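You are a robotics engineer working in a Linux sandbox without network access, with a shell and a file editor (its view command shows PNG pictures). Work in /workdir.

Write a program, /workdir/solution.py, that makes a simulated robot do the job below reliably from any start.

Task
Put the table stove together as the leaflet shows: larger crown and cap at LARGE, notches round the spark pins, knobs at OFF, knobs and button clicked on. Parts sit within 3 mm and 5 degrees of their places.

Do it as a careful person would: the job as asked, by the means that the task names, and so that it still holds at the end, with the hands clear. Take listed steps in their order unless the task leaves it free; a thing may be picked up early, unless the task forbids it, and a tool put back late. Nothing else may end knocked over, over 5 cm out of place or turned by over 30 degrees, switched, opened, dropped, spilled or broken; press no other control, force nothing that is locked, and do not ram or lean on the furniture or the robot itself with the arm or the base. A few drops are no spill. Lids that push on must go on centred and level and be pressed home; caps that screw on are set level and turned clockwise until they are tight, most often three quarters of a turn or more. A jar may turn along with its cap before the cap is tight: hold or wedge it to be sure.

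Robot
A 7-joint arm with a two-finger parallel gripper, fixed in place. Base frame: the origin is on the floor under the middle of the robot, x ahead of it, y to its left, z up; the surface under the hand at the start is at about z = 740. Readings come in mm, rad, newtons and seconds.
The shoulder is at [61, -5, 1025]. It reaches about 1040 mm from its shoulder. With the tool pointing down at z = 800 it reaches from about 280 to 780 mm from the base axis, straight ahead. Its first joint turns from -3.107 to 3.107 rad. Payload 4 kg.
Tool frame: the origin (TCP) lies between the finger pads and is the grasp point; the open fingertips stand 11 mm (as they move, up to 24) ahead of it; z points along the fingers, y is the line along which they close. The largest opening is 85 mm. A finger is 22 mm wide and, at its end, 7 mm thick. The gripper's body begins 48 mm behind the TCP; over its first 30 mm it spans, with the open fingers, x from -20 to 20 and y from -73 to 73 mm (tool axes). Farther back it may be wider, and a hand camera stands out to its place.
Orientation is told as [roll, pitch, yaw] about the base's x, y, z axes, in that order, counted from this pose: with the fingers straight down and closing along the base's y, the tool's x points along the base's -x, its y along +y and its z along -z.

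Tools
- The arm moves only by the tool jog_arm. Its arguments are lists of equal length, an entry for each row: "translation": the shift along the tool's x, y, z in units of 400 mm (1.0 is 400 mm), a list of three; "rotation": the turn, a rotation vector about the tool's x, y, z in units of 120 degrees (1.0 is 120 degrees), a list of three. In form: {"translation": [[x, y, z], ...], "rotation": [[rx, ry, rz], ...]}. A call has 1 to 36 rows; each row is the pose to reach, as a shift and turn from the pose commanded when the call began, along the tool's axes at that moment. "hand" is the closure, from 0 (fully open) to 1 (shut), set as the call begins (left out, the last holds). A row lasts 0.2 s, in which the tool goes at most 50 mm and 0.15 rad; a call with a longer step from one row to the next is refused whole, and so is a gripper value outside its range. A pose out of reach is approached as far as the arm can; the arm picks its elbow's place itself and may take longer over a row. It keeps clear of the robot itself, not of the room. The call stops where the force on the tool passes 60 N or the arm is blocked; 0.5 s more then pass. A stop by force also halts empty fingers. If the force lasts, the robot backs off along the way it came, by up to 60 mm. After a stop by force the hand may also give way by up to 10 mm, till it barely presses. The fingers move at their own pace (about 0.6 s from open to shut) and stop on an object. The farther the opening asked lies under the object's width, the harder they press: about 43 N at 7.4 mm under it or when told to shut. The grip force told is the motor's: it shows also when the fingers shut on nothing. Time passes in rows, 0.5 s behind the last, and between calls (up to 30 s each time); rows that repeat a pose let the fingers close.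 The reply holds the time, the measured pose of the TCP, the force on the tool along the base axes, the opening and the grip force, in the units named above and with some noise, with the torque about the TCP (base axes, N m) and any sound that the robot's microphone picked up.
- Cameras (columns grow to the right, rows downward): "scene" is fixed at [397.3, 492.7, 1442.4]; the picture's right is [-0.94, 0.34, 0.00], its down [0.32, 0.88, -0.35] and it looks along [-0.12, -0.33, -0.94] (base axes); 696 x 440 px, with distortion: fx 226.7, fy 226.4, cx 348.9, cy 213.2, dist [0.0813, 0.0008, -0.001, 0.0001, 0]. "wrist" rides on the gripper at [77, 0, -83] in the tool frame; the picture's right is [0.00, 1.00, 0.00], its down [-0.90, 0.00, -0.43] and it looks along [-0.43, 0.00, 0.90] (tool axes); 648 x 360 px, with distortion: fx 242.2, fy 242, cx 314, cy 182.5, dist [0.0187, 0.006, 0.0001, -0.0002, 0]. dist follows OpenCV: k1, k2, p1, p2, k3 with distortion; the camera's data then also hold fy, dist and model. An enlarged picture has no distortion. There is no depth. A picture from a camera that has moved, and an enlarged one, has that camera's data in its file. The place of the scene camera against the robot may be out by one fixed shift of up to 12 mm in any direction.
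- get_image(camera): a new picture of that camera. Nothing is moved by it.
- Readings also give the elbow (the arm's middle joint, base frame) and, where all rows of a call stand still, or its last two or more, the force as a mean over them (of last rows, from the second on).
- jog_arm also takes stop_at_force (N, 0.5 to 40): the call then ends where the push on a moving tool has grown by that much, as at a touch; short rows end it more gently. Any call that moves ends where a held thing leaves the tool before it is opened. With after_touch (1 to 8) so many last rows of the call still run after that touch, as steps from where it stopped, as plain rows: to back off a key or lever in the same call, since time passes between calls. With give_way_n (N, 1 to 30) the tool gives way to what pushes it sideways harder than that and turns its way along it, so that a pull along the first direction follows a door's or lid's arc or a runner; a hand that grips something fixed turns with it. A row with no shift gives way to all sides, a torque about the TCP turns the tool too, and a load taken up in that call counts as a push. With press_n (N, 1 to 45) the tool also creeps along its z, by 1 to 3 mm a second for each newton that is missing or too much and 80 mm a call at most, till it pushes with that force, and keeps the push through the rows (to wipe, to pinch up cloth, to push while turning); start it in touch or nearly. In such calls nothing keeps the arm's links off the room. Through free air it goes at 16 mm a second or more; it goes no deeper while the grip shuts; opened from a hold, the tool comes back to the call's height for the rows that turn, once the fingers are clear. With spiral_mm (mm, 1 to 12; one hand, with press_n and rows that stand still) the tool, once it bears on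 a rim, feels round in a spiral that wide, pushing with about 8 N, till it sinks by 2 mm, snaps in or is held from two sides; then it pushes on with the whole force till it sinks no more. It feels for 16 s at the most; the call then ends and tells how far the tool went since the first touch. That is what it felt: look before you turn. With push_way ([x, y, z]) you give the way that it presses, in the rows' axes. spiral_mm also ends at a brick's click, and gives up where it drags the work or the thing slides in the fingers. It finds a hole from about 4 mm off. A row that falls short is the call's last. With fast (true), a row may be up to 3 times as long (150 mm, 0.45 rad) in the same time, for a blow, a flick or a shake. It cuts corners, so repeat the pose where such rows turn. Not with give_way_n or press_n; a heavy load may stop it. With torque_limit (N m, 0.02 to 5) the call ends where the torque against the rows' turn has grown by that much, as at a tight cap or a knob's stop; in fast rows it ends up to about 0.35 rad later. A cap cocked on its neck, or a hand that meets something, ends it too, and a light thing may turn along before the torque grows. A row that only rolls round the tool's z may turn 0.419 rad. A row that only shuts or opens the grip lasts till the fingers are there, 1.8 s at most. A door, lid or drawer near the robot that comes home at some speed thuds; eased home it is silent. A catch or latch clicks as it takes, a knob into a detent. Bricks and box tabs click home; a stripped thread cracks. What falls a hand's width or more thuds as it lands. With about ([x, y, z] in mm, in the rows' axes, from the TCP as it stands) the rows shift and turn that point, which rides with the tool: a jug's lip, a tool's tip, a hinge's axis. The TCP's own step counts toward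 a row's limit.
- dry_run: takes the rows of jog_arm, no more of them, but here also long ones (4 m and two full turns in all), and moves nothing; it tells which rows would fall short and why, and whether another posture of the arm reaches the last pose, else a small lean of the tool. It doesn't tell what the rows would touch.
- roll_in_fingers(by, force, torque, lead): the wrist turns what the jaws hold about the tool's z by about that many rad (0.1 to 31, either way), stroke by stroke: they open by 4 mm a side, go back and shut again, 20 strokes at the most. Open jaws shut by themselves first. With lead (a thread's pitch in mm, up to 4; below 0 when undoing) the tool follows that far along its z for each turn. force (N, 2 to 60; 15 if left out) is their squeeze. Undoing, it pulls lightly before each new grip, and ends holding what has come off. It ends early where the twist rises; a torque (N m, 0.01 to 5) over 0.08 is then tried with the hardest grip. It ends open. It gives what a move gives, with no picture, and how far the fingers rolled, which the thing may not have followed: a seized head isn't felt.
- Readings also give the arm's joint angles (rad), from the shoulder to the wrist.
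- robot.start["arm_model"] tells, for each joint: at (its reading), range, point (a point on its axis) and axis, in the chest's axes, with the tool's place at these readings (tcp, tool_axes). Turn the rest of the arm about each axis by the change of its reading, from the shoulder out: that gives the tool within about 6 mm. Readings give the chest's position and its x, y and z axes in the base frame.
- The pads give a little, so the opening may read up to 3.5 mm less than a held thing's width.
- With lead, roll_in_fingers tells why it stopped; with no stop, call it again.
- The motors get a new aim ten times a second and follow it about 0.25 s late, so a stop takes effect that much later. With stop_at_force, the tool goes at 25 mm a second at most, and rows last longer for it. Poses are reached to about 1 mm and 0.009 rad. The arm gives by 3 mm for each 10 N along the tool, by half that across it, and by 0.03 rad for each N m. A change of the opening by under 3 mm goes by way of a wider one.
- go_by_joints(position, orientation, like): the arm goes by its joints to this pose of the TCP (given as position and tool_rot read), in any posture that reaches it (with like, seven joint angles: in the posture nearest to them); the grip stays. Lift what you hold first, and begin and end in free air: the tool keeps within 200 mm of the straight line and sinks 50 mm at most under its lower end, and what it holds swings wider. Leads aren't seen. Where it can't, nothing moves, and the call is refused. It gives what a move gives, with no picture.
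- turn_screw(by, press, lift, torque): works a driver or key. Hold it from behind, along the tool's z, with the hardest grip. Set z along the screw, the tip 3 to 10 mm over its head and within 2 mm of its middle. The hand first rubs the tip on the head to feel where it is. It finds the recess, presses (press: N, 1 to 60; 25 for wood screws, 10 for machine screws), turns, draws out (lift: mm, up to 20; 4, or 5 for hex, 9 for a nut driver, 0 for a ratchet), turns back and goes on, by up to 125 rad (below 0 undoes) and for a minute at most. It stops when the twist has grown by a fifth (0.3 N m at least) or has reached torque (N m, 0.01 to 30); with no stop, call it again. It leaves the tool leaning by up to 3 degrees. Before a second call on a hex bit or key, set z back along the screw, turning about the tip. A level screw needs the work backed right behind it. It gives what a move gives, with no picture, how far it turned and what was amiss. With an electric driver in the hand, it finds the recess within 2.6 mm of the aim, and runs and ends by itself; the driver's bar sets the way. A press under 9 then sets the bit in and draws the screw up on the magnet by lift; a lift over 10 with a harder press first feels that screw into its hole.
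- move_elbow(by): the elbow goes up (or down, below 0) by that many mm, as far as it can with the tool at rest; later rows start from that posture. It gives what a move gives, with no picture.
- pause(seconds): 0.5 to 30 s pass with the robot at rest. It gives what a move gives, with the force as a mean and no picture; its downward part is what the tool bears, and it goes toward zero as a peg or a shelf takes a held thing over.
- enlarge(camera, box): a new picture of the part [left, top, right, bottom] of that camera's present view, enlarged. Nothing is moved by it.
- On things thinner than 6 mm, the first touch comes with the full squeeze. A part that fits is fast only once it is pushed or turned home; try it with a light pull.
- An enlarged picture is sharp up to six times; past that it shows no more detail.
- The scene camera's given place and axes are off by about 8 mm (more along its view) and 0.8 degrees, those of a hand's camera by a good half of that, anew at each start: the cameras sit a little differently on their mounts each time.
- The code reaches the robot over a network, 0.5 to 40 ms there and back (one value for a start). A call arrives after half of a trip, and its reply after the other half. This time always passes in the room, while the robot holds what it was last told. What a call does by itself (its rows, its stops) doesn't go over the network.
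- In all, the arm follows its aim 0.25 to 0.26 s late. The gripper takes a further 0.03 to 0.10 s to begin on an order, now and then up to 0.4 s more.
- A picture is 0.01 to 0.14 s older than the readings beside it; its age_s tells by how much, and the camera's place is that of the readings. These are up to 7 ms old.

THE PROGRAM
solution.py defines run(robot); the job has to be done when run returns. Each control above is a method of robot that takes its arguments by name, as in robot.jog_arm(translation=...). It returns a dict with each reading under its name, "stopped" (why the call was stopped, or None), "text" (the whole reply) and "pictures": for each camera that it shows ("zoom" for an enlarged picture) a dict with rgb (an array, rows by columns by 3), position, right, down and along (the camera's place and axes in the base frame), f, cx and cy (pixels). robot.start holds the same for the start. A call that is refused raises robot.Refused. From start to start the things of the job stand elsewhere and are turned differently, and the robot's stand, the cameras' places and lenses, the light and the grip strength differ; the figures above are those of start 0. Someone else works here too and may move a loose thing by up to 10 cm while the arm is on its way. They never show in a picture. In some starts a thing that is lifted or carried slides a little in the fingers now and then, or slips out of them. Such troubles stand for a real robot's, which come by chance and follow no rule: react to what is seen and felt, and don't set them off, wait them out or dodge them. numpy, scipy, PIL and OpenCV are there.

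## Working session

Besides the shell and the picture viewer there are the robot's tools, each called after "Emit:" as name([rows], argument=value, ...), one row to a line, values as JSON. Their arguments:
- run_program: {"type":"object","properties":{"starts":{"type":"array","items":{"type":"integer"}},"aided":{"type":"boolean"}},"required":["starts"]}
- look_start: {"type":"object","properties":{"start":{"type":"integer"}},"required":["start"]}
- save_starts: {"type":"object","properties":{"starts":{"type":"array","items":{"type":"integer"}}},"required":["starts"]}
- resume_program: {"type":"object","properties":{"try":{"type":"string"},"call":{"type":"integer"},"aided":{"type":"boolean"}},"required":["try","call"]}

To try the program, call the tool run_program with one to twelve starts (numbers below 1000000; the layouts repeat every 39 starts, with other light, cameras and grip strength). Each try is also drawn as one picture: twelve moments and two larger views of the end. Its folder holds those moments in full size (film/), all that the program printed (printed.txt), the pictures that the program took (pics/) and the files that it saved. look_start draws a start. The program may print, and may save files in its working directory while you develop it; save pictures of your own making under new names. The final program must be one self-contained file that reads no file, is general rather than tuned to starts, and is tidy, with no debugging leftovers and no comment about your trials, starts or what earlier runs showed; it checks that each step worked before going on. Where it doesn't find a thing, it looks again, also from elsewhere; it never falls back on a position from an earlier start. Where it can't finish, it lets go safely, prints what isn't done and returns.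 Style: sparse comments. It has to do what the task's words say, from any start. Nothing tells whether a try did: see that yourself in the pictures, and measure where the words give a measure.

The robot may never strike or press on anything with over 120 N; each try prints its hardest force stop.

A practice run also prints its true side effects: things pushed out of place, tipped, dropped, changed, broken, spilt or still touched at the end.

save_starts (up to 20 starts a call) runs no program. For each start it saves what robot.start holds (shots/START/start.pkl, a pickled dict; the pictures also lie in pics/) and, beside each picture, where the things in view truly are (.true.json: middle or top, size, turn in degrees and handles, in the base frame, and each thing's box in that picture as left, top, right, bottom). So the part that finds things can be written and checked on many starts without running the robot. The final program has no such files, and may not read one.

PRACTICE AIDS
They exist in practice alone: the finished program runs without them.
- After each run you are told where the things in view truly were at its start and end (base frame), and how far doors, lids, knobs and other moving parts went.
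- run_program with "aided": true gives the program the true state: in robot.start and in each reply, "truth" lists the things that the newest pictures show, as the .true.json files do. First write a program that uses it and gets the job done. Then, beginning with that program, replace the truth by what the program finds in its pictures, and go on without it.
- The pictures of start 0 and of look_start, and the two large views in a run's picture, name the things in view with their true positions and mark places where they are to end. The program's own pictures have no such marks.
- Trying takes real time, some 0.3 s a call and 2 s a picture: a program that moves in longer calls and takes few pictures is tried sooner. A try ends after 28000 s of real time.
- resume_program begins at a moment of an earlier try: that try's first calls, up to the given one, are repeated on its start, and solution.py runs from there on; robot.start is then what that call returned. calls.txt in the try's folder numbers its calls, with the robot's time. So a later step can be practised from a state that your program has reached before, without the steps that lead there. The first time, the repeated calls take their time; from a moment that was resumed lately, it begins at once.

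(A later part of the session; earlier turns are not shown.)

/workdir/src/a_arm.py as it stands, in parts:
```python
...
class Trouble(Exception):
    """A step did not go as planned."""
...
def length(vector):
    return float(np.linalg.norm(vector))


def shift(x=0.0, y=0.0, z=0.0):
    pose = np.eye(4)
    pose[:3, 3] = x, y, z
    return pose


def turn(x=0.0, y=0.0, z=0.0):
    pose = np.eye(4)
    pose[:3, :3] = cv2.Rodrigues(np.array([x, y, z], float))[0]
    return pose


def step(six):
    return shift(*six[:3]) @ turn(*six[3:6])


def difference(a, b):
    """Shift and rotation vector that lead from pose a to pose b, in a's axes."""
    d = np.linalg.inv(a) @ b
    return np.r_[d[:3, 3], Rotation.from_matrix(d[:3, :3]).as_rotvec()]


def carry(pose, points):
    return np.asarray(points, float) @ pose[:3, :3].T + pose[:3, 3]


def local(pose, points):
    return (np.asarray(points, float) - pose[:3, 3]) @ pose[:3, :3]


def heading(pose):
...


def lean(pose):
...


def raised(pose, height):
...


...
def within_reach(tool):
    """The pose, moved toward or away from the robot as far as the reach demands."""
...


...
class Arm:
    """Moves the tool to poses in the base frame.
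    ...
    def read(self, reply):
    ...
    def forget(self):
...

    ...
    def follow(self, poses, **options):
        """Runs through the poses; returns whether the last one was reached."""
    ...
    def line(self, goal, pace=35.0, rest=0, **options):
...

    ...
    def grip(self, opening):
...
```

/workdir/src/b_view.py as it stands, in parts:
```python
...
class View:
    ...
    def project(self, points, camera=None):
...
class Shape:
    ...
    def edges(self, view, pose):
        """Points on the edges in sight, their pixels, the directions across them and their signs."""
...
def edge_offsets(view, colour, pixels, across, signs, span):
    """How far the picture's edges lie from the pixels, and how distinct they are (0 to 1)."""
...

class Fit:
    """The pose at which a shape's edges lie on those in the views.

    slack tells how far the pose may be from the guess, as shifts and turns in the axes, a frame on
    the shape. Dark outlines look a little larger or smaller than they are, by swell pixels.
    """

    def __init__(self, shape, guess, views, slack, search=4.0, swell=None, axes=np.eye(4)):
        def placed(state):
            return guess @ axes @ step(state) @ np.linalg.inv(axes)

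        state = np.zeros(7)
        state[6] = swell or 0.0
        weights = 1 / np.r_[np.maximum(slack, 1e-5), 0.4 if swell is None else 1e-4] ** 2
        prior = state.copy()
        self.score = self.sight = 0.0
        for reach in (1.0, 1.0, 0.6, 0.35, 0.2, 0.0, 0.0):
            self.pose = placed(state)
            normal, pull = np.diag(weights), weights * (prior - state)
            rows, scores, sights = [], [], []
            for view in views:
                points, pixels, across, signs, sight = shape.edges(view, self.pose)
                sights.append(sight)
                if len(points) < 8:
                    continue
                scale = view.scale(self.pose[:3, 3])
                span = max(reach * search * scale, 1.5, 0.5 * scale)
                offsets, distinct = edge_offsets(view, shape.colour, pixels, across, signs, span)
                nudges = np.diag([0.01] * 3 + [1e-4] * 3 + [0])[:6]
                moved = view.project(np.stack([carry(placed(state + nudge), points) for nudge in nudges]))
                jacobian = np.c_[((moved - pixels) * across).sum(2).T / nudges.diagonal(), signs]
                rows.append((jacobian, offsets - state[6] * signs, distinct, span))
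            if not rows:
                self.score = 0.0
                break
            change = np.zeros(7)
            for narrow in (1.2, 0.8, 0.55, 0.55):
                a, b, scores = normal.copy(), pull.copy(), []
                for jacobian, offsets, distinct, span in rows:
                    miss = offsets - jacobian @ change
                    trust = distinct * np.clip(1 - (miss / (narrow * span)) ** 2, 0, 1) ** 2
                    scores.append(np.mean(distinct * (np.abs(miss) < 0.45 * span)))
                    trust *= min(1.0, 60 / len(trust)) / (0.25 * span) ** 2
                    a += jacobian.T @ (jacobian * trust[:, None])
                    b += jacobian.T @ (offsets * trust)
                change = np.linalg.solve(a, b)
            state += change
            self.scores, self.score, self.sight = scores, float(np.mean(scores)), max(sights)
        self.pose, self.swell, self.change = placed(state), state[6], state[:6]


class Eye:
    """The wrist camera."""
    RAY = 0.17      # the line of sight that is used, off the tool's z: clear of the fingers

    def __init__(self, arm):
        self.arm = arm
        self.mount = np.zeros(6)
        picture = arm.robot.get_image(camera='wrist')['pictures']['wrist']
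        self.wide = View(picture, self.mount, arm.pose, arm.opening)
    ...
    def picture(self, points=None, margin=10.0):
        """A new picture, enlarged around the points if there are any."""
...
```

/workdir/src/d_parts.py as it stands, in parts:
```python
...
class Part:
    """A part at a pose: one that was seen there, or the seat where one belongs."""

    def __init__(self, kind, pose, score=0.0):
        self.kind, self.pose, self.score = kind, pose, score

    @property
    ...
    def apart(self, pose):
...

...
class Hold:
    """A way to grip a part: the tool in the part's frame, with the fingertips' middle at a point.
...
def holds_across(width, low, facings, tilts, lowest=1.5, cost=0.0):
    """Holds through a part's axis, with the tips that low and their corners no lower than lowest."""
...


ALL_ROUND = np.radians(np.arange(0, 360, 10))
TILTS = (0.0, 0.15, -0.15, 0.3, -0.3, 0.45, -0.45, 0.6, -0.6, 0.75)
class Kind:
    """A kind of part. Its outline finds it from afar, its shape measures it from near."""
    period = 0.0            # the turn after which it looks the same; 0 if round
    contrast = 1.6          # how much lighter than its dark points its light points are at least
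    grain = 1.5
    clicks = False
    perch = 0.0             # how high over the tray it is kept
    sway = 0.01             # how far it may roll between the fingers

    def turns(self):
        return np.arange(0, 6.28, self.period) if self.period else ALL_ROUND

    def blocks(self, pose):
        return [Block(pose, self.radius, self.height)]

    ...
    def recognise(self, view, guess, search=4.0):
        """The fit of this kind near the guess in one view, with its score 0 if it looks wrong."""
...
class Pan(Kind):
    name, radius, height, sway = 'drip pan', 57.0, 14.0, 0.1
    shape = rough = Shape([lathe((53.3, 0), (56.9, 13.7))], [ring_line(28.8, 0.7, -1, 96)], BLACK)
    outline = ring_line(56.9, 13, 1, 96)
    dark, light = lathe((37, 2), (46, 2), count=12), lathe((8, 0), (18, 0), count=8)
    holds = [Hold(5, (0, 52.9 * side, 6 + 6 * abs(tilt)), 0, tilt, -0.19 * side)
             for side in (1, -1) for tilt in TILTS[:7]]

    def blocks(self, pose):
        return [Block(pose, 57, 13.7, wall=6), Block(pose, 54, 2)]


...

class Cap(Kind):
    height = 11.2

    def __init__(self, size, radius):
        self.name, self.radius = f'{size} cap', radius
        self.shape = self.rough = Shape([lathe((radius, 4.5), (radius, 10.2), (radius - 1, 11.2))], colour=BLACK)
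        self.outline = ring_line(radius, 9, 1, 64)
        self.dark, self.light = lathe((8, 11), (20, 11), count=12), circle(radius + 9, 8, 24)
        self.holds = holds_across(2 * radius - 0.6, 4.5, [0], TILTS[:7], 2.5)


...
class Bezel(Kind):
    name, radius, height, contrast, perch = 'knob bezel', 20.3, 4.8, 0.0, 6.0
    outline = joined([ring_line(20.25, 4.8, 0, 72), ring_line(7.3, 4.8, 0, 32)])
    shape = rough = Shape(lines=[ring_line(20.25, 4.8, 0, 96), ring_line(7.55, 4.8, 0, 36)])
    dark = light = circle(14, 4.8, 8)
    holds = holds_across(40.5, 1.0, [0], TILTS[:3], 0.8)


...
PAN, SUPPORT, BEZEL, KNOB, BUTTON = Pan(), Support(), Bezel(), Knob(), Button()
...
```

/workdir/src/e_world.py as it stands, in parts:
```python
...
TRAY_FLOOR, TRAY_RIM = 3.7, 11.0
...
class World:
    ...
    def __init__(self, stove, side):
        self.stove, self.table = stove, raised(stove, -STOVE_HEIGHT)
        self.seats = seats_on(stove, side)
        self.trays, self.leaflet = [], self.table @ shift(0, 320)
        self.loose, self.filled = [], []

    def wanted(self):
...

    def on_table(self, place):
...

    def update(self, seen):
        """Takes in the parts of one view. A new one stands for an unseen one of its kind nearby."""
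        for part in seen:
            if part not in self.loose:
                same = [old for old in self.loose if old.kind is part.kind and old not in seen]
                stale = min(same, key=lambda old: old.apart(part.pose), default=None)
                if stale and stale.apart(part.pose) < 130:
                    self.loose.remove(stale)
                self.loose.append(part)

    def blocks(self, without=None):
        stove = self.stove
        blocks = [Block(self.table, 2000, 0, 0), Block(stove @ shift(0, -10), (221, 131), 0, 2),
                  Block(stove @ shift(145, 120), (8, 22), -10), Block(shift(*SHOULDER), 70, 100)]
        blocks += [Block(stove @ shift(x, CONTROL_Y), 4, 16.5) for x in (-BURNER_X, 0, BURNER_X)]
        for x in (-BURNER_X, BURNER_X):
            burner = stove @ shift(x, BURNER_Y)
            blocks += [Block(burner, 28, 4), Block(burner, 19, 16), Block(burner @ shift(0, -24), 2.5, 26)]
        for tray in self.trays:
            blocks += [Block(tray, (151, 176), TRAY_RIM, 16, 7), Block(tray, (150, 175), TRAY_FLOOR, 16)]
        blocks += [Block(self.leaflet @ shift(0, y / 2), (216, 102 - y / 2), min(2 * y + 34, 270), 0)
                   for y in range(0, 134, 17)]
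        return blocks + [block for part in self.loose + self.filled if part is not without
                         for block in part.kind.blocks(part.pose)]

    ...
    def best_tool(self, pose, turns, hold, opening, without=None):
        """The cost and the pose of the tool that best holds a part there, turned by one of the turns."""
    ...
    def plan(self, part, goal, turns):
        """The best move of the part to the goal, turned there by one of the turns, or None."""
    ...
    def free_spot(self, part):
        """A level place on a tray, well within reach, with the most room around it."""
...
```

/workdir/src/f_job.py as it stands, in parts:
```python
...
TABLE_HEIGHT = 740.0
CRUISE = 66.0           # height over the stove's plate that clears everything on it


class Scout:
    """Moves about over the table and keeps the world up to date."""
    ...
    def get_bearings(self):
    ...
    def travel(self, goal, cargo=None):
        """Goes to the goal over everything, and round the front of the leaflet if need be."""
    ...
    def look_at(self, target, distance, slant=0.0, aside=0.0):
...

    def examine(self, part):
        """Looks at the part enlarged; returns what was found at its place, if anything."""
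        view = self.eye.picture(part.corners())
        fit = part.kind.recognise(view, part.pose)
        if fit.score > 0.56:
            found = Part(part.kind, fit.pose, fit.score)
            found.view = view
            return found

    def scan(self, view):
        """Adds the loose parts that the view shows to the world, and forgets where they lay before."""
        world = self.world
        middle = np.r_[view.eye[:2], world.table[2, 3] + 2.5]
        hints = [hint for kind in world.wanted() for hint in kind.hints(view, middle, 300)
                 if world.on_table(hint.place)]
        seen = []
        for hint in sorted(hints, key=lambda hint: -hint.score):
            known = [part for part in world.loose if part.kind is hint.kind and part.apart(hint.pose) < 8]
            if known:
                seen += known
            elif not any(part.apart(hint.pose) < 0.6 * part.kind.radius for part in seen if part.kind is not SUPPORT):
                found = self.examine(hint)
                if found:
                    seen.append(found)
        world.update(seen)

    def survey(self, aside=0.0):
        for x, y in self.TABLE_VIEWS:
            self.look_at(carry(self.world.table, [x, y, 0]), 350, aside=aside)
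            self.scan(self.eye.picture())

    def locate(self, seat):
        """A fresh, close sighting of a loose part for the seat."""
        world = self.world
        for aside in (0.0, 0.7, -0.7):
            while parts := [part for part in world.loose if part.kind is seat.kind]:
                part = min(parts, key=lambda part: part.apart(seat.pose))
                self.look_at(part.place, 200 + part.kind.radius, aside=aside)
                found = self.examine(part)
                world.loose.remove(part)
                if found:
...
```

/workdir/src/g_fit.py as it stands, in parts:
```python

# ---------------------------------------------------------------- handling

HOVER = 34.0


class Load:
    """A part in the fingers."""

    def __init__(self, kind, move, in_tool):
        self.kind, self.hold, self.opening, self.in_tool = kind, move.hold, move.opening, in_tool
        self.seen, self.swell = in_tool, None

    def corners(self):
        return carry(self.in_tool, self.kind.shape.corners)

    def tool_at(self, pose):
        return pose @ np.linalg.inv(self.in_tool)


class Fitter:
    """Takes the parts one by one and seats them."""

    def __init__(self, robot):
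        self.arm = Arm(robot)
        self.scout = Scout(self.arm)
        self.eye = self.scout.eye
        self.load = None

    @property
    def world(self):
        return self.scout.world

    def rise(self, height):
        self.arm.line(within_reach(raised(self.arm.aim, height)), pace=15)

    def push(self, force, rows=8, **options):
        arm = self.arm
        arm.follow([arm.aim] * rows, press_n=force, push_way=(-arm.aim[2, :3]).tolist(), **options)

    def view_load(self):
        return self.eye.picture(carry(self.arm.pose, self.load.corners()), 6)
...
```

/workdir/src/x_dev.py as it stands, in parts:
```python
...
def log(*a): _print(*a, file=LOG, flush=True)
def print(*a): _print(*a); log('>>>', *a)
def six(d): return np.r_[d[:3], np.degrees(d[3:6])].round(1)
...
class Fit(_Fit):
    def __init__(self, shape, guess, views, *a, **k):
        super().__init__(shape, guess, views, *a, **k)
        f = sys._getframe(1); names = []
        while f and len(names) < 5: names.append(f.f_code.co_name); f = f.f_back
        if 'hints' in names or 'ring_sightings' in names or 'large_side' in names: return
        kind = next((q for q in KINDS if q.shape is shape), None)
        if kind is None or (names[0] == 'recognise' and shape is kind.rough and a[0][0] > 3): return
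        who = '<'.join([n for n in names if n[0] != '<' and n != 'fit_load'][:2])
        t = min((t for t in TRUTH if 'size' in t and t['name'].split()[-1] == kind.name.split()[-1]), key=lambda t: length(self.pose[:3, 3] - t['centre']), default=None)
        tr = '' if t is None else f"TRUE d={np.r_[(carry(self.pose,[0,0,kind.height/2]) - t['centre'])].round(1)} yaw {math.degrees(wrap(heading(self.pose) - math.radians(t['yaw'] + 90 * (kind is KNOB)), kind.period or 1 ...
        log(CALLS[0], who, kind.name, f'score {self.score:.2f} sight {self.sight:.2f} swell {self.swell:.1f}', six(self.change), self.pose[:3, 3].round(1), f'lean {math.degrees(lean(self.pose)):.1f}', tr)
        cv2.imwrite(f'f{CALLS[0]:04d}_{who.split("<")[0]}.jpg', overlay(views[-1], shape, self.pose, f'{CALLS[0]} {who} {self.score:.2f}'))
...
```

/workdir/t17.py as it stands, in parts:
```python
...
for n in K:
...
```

View /workdir/v/m1.png

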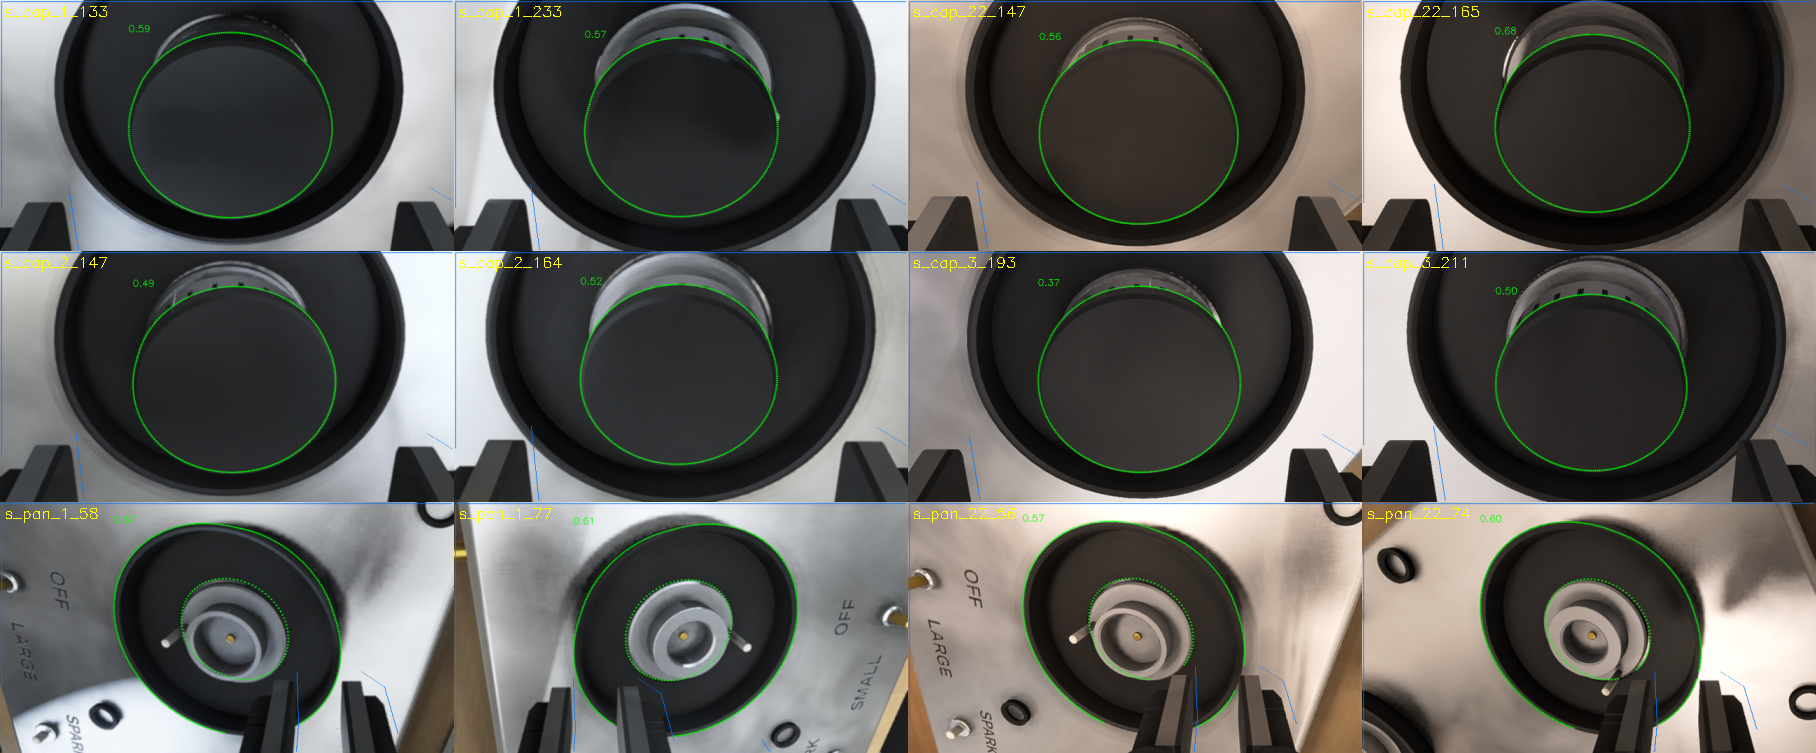

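```bash
cd /workdir; python3 - <<'E'
p='src/b_view.py'; s=open(p).read()
a=s.index("class Fit:"); b=s.index("class Eye:")
s=s[:a]+'''class Fit:
    """The pose at which a shape's edges lie on those in the views.

    slack tells how far the pose may be from the guess, as shifts and turns in the axes, a frame on
    the shape. Dark outlines look a little larger or smaller than they are, by swell pixels. Each
    view but the last may be out by some tenths of a millimetre.
    """

    def __init__(self, shape, guess, views, slack, search=4.0, swell=None, axes=np.eye(4)):
        def placed(state):
            return guess @ axes @ step(state) @ np.linalg.inv(axes)

        spreads = np.r_[slack, 0.4 * (swell is None), [0.3, 0.3] * (len(views) - 1), 0, 0]
        weights = np.maximum(spreads, 1e-5) ** -2
        prior = np.zeros(len(spreads))
        prior[6] = swell or 0.0
        state, nudges = prior.copy(), np.diag([0.01] * 3 + [1e-4] * 3)
        self.scores, self.sight = [0.0], 0.0
        for reach in (1.0, 1.0, 0.6, 0.35, 0.2, 0.0, 0.0):
            pose, rows, sights = placed(state), [], []
            for k, view in enumerate(views):
                points, pixels, across, signs, sight = shape.edges(view, pose)
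                if len(points) < 8:
                    continue
                scale, drift = view.scale(pose[:3, 3]), slice(7 + 2 * k, 9 + 2 * k)
                span = max(reach * search * scale, 1.5, 0.5 * scale)
                offsets, distinct = edge_offsets(view, shape.colour, pixels + scale * state[drift], across, signs, span)
                moved = view.project(np.stack([carry(placed(state[:6] + nudge), points) for nudge in nudges]))
                jacobian = np.zeros((len(points), len(state)))
                jacobian[:, :6] = ((moved - pixels) * across).sum(2).T / nudges.diagonal()
                jacobian[:, 6], jacobian[:, drift] = signs, scale * across
                rows.append((jacobian, offsets - state[6] * signs, distinct, span))
                sights.append(sight)
            if not rows:
                break
            change = np.zeros(len(state))
            for narrow in (1.2, 0.8, 0.55, 0.55):
                normal, pull, self.scores = np.diag(weights), weights * (prior - state), []
                for jacobian, offsets, distinct, span in rows:
                    miss = offsets - jacobian @ change
                    trust = distinct * np.clip(1 - (miss / (narrow * span)) ** 2, 0, 1) ** 2
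                    trust *= min(1.0, 60 / len(trust)) / (0.25 * span) ** 2
                    normal += jacobian.T @ (jacobian * trust[:, None])
                    pull += jacobian.T @ (offsets * trust)
                    self.scores.append(np.mean(distinct * (np.abs(miss) < 0.45 * span)))
                change = np.linalg.solve(normal, pull)
            state += change
            self.sight = max(sights)
        self.pose, self.swell, self.change = placed(state), state[6], state[:6]
        self.score = float(np.mean(self.scores))


def plainest(fits, margin=0.08):
    """The first of the fits that is about as good as the best."""
    best = max(fit.score for fit in fits)
    return next(fit for fit in fits if fit.score >= best - margin)


'''+s[b:]
open(p,'w').write(s)

p='src/d_parts.py'; s=open(p).read()
s=s.replace('''    def __init__(self, kind, pose, score=0.0):
        self.kind, self.pose, self.score = kind, pose, score
''','''    def __init__(self, kind, pose, score=0.0, view=None):
        self.kind, self.pose, self.score, self.view = kind, pose, score, view
''')
s=s.replace('''    holds = holds_across(40.5, 1.0, [0], TILTS[:3], 0.8)
''','''    holds = ([Hold(40.5, (0, 0, -0.4), 0, tilt, short=1 + 11 * abs(tilt)) for tilt in TILTS[:3]]
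             + holds_across(40.5, 0.4, [0], TILTS[:3], 0.4, cost=10))
''')
s=s.replace("'knob bezel', 20.3, 4.8, 0.0, 6.0","'knob bezel', 20.3, 4.8, 0.0, 7.0")
open(p,'w').write(s)

p='src/e_world.py'; s=open(p).read()
s=s.replace('''        self.loose, self.filled = [], []
''','''        self.loose, self.leads, self.filled = [], [], []
''')
s=s.replace('''    def update(self, seen):''','''    def floor(self, place):
        """The height of the stove's plate, the tray or the table under the place."""
        if not self.on_table(place):
            return self.stove[2, 3]
        on_tray = any(np.all(np.abs(local(tray, place)[:2]) < (150, 175)) for tray in self.trays)
        return self.table[2, 3] + TRAY_FLOOR * on_tray

    def update(self, seen):''')
open(p,'w').write(s)

p='src/f_job.py'; s=open(p).read()
a=s.index("    def examine(self, part):")
s=s[:a]+'''    def examine(self, part):
        """What an enlarged picture shows of this kind at the part's place."""
        view = self.eye.picture(part.corners())
        fit = part.kind.recognise(view, part.pose)
        return Part(part.kind, fit.pose, fit.score, view)

    def scan(self, view):
        """Adds the loose parts that the view shows to the world, and forgets where they lay before."""
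        world = self.world
        middle = np.r_[view.eye[:2], world.table[2, 3] + 2.5]
        hints = [hint for kind in world.wanted() for hint in kind.hints(view, middle, 300)
                 if world.on_table(hint.place)]
        seen = []
        for hint in sorted(hints, key=lambda hint: -hint.score):
            known = [part for part in world.loose if part.kind is hint.kind and part.apart(hint.pose) < 8]
            if known:
                seen += known
            elif not any(part.apart(hint.pose) < 0.6 * part.kind.radius for part in seen if part.kind is not SUPPORT):
                found = self.examine(hint)
                if found.score > SURE:
                    seen.append(found)
                elif found.score > LIKELY:
                    world.leads.append(found)
        world.update(seen)

    def survey(self, aside=0.0):
        for x, y in self.TABLE_VIEWS:
            self.look_at(carry(self.world.table, [x, y, 0]), 350, aside=aside)
            self.scan(self.eye.picture())

    def locate(self, seat):
        """A fresh, close sighting of a loose part for the seat."""
        world = self.world
        for aside in (0.0, 0.7, -0.7, None):
            while parts := ([part for part in world.loose if part.kind is seat.kind]
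                            or [part for part in world.leads if part.kind is seat.kind]):
                part = min(parts, key=lambda part: part.apart(seat.pose))
                self.look_at(part.place, 200 + part.kind.radius, aside=aside or 0.0)
                found = self.examine(part)
                world.forget(part)
                if found.score > SURE:
                    world.loose.append(found)
                    return found
                self.scan(self.eye.picture())
                world.forget(part)
            if aside is not None:
                self.survey(aside)
        raise Trouble(f'no {seat.kind.name} was found')
'''
s=s.replace('''CRUISE = 66.0           # height over the stove's plate that clears everything on it
''','''CRUISE = 66.0           # height over the stove's plate that clears everything on it
SURE, LIKELY = 0.58, 0.4    # scores of a fit in an enlarged picture
''')
open(p,'w').write(s)
p='src/e_world.py'; s=open(p).read()
s=s.replace('''    def blocks(self, without=None):''','''    def forget(self, part):
        self.loose = [other for other in self.loose if other is not part]
        self.leads = [lead for lead in self.leads if lead.kind is not part.kind or lead.apart(part.pose) > 10]

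    def blocks(self, without=None):''')
open(p,'w').write(s)

open('src/g_fit.py','w').write('''

# ---------------------------------------------------------------- handling

HOVER = 34.0


class Load:
    """A part in the fingers: its pose in the tool frame, and that pose as the camera saw it."""

    def __init__(self, kind, move, in_tool):
        self.kind, self.hold, self.opening, self.width = kind, move.hold, move.opening, move.hold.width
        self.in_tool, self.seen, self.swell = in_tool, in_tool, None

    @property
    def tool(self):
        return np.linalg.inv(self.in_tool)

    def corners(self):
        return carry(self.in_tool, self.kind.shape.corners)

    def fit(self, view, guess, slack, search):
        fit = Fit(self.kind.shape, view.tool @ guess, [view], slack, search, self.swell, self.hold.axes)
        fit.in_tool = np.linalg.inv(view.tool) @ fit.pose
        return fit

    def refit(self, view):
        """The part's pose after it may have slid down, turned or swung between the pads."""
        spin = 0.05 * bool(self.kind.period)
        fits = [self.fit(view, self.seen, [3, 0.3, 3, self.kind.sway, swing, spin], 4) for swing in (0, 0.08)]
        if max(fit.score for fit in fits) < 0.5:
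            fits += [self.fit(view, np.linalg.inv(view.tool) @ raised(view.tool @ self.seen, -drop),
                              [4, 0.3, 4, self.kind.sway, 0.15, spin], 7) for drop in (0, 5, 10)]
        return plainest(fits)


class Fitter:
    """Takes the parts one by one and seats them."""

    def __init__(self, robot):
        self.arm = Arm(robot)
        self.scout = Scout(self.arm)
        self.eye = self.scout.eye
        self.load = None

    @property
    def world(self):
        return self.scout.world

    def rise(self, height):
        self.arm.line(within_reach(raised(self.arm.aim, height)), pace=15)

    def push(self, force, rows=8, **options):
        arm = self.arm
        arm.follow([arm.aim] * rows, press_n=force, push_way=(-arm.aim[2, :3]).tolist(), **options)

    def holding(self):
        return self.load is not None and self.arm.opening > self.load.width - 3

    def view_load(self, load):
        return self.eye.picture(carry(self.arm.pose, load.corners()), 6)

    def measure(self, part):
        """Measures the part from a second place. Where it seems to rest level, it is taken to."""
        kind, view = part.kind, self.eye.picture(part.corners())
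        spin = 0.05 * bool(kind.period)
        free = Fit(kind.shape, part.pose, [part.view, view], [2, 2, 4, 0.05, 0.05, spin], 2.5)
        fits = [Fit(kind.shape, free.pose, [view], [1, 1, 0, 0, 0, spin], 1.5)]
        for rest in {self.world.floor(part.place) + perch for perch in (0, kind.perch)}:
            if abs(free.pose[2, 3] - rest) < 3 and lean(free.pose) < 2.5 / kind.radius:
                level = shift(*free.pose[:2, 3], rest) @ turn(z=heading(free.pose))
                fits.insert(0, Fit(kind.shape, level, [view], [2, 2, 0.2, 0, 0, spin], 2))
        fit = plainest(fits, 0.15)
        if fit.score < 0.4:
            raise Trouble(f'the {kind.name} has moved')
        part.pose = fit.pose

    def pick(self, part, move):
        arm, kind = self.arm, part.kind
        grasp = np.linalg.inv(part.pose) @ move.source
        arm.grip(move.opening)
        self.scout.travel(raised(move.source, 50))
        self.measure(part)
        tool = part.pose @ grasp
        arm.line(raised(tool, 45), rest=1)
        arm.line(tool, pace=5, stop_at_force=4)
        if arm.pose[2, 3] > tool[2, 3] + 2.5:
            raise Trouble(f'something is in the way at the {kind.name}')
        arm.grip(0)
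        load = Load(kind, move, np.linalg.inv(arm.pose) @ part.pose)
        view = self.view_load(load)
        fit = load.fit(view, load.in_tool, [0.5, 2, 0.3, kind.sway, 0.005, 0.05 * bool(kind.period)], 3)
        if abs(arm.opening - load.width) > 2.5 or fit.score < 0.35:
            arm.grip(move.opening)
            raise Trouble(f'the {kind.name} is not between the fingers')
        load.in_tool, load.seen, load.swell = fit.in_tool, fit.in_tool, fit.swell
        load.seen = load.refit(view).in_tool
        self.load = load
        self.world.forget(part)

    def check_load(self):
        """Measures the load anew. It has slid if it is neither as it looked nor as it was taken."""
        load = self.load
        if not self.holding():
            raise Trouble(f'the {load.kind.name} slipped out of the fingers')
        fit = load.refit(self.view_load(load))
        changes = [difference(before, fit.in_tool) for before in (load.seen, load.in_tool)]
        change = min(changes, key=lambda change: length(change * [1, 1, 1, 40, 40, 40]))
        log('slide', load.kind.name, six(changes[0]), six(changes[1]), self.arm.opening)
        if fit.score > 0.35 and length(change * [1, 1, 1, 40, 40, 40]) > 1.0:
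            load.in_tool, load.seen = load.in_tool @ step(change), fit.in_tool

    def bring(self, goal):
        """Carries the load over the goal and lowers it till it touches."""
        arm, load = self.arm, self.load
        self.rise(30)
        self.scout.travel(raised(goal @ load.tool, HOVER), load.corners())
        self.check_load()
        tool = goal @ load.tool
        arm.line(raised(tool, HOVER - 4), rest=1)
        arm.line(raised(tool, min(0, load.hold.short - 2.5)), pace=3, stop_at_force=6)
        log('down', load.kind.name, six(difference(goal, arm.pose @ load.in_tool)), bool(arm.stopped), arm.force)

    def work_home(self, goal):
        """Presses and rubs the load into its seat; returns whether it got there."""
        arm, load = self.arm, self.load

        def proud():
            return (arm.pose @ load.in_tool)[2, 3] - goal[2, 3]

        if proud() > 1.5:
            self.check_load()
        pushes = 0
        for least, most, force, options in ((1.5, 4, 8, {}), (2.2, 12, 12, dict(rows=4, spiral_mm=3))):
            if least < proud() < most:
                self.push(force, **options)
                log('push', force, proud(), arm.sounds)
                pushes += 1
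        if load.kind.clicks and proud() < 4:
            self.push(22)
            log('click', proud(), arm.sounds)
            pushes += 1
        if pushes:
            self.push(3)
        return proud() < 3

    def let_go(self):
        self.arm.grip(self.load.opening)
        self.load = None
        self.rise(45)

    def is_seated(self, seat, pose):
        """Whether a picture shows the part at this pose in the seat."""
        kind, view = seat.kind, self.eye.picture(seat.corners())
        spin = 0.1 * bool(kind.period)
        level, free = (Fit(kind.shape, pose, [view], [1.5, 1.5, 2 * k, 0.03 * k, 0.03 * k, spin], 3) for k in (0, 1))
        return (free.score > kind.plain and length(level.change[:2]) < 2.6 and abs(level.change[5]) < 0.06
                and abs(free.change[2]) < 2.8 and lean(free.pose) < 0.06)

    def set_aside(self):
        """Puts the load down where there is room."""
        world, load = self.world, self.load
        spot = world.free_spot(Part(load.kind, self.arm.pose @ load.in_tool))
        tool = None if spot is None else world.best_tool(raised(spot, 2), ALL_ROUND, load, load.opening)[1]
        if tool is None:
            tool = self.source
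        self.bring(tool @ load.in_tool)
        world.loose.append(Part(load.kind, self.arm.pose @ load.in_tool))
        self.let_go()

    def fill(self, seat):
        world, kind = self.world, seat.kind
        part = self.scout.locate(seat)
        move = world.plan(part, seat.pose, kind.turns())
        if move is None or move.cost > 45:
            spot = world.free_spot(part)
            relay = None if spot is None else world.plan(part, spot, ALL_ROUND)
            if relay and (move is None or relay.cost + 25 < move.cost):
                self.source = relay.source
                self.pick(part, relay)
                self.set_aside()
                return
        if move is None:
            raise Trouble(f'the {kind.name} is out of reach')
        self.source = move.source
        self.pick(part, move)
        goal = move.target @ np.linalg.inv(move.hold.tool)
        self.arm.sounds.clear()
        for _ in range(3):
            self.bring(goal)
            if self.work_home(goal):
                break
            print('not home', kind.name)
        self.let_go()
        if not self.is_seated(seat, raised(goal, -move.hold.short)):
            print('not seated', kind.name)
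        world.filled.append(seat)

    def recover(self):
        if self.holding():
            self.set_aside()
        elif self.load:
            self.world.leads.append(Part(self.load.kind, self.arm.pose @ self.load.in_tool))
            place = self.world.leads.pop().place
            self.load = None
            self.scout.look_at(np.r_[place[:2], self.world.floor(place)], 280)
            self.scout.scan(self.eye.picture())
        else:
            self.rise(45)

    def work(self):
        self.scout.get_bearings()
        for seat in self.world.seats:
            for _ in range(5):
                try:
                    self.fill(seat)
                except Trouble as trouble:
                    print(seat.kind.name, str(trouble)[:75])
                    if 'was found' in str(trouble):
                        return
                    self.recover()
                if seat in self.world.filled:
                    break
            else:
                return


def run(robot):
    Fitter(robot).work()
''')
p='src/d_parts.py'; s=open(p).read()
s=s.replace('''    grain = 1.5
    clicks = False
''','''    plain = 0.45            # the least score of a fit in its seat
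    grain = 1.5
    clicks = False
''')
s=s.replace('''class Cap(Kind):
    height = 11.2
''','''class Cap(Kind):
    height, plain = 11.2, 0.25
''')
s=s.replace("name, radius, height, sway = 'drip pan', 57.0, 14.0, 0.1","name, radius, height, sway, plain = 'drip pan', 57.0, 14.0, 0.1, 0.35")
open(p,'w').write(s)
p='src/x_dev.py'; s=open(p).read()
s=s.replace("n != 'fit_load'","n not in ('fit', 'refit')").replace("len(names) < 5","len(names) < 6")
open(p,'w').write(s)
E
./build.sh src/x_dev.py; python3 t17.py
```

```text
1418 solution.py
drip pan      30 low [0.6  0.87 0.91 0.93 0.93] xy rms 0.52 z mean 0.04 sd 0.29 max 0.9 lean 0.6 max 1.7 false 0 []
large crown   14 low [0.94 0.96 0.96 0.97 0.98] xy rms 0.64 z mean -0.05 sd 0.35 max 0.7 lean 0.2 max 0.9 false 0 []
small crown   18 low [0.95 0.95 0.96 0.96 0.96] xy rms 0.56 z mean -0.09 sd 0.25 max 0.6 lean 0.2 max 0.7 false 0 []
large cap     13 low [0.81 0.84 0.84 0.9  0.9 ] xy rms 0.54 z mean -1.06 sd 0.27 max 1.8 lean 0.7 max 1.0 false 2 [0.52 0.51]
small cap     23 low [0.53 0.54 0.55 0.55 0.56] xy rms 0.88 z mean 0.09 sd 1.36 max 3.8 lean 2.5 max 4.7 false 0 []
knob bezel    26 low [0.71 0.75 0.75 0.76 0.78] xy rms 0.57 z mean 0.71 sd 1.47 max 3.1 lean 1.8 max 6.2 false 1 [0.69]
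knob          30 low [0.65 0.71 0.71 0.76 0.76] xy rms 0.55 z mean -0.03 sd 0.45 max 1.5 lean 0.4 max 5.5 false 0 []
spark button  11 low [0.94 0.95 0.97 0.98 0.98] xy rms 0.75 z mean -0.98 sd 0.63 max 2.1 lean 0.9 max 2.2 false 0 []
```

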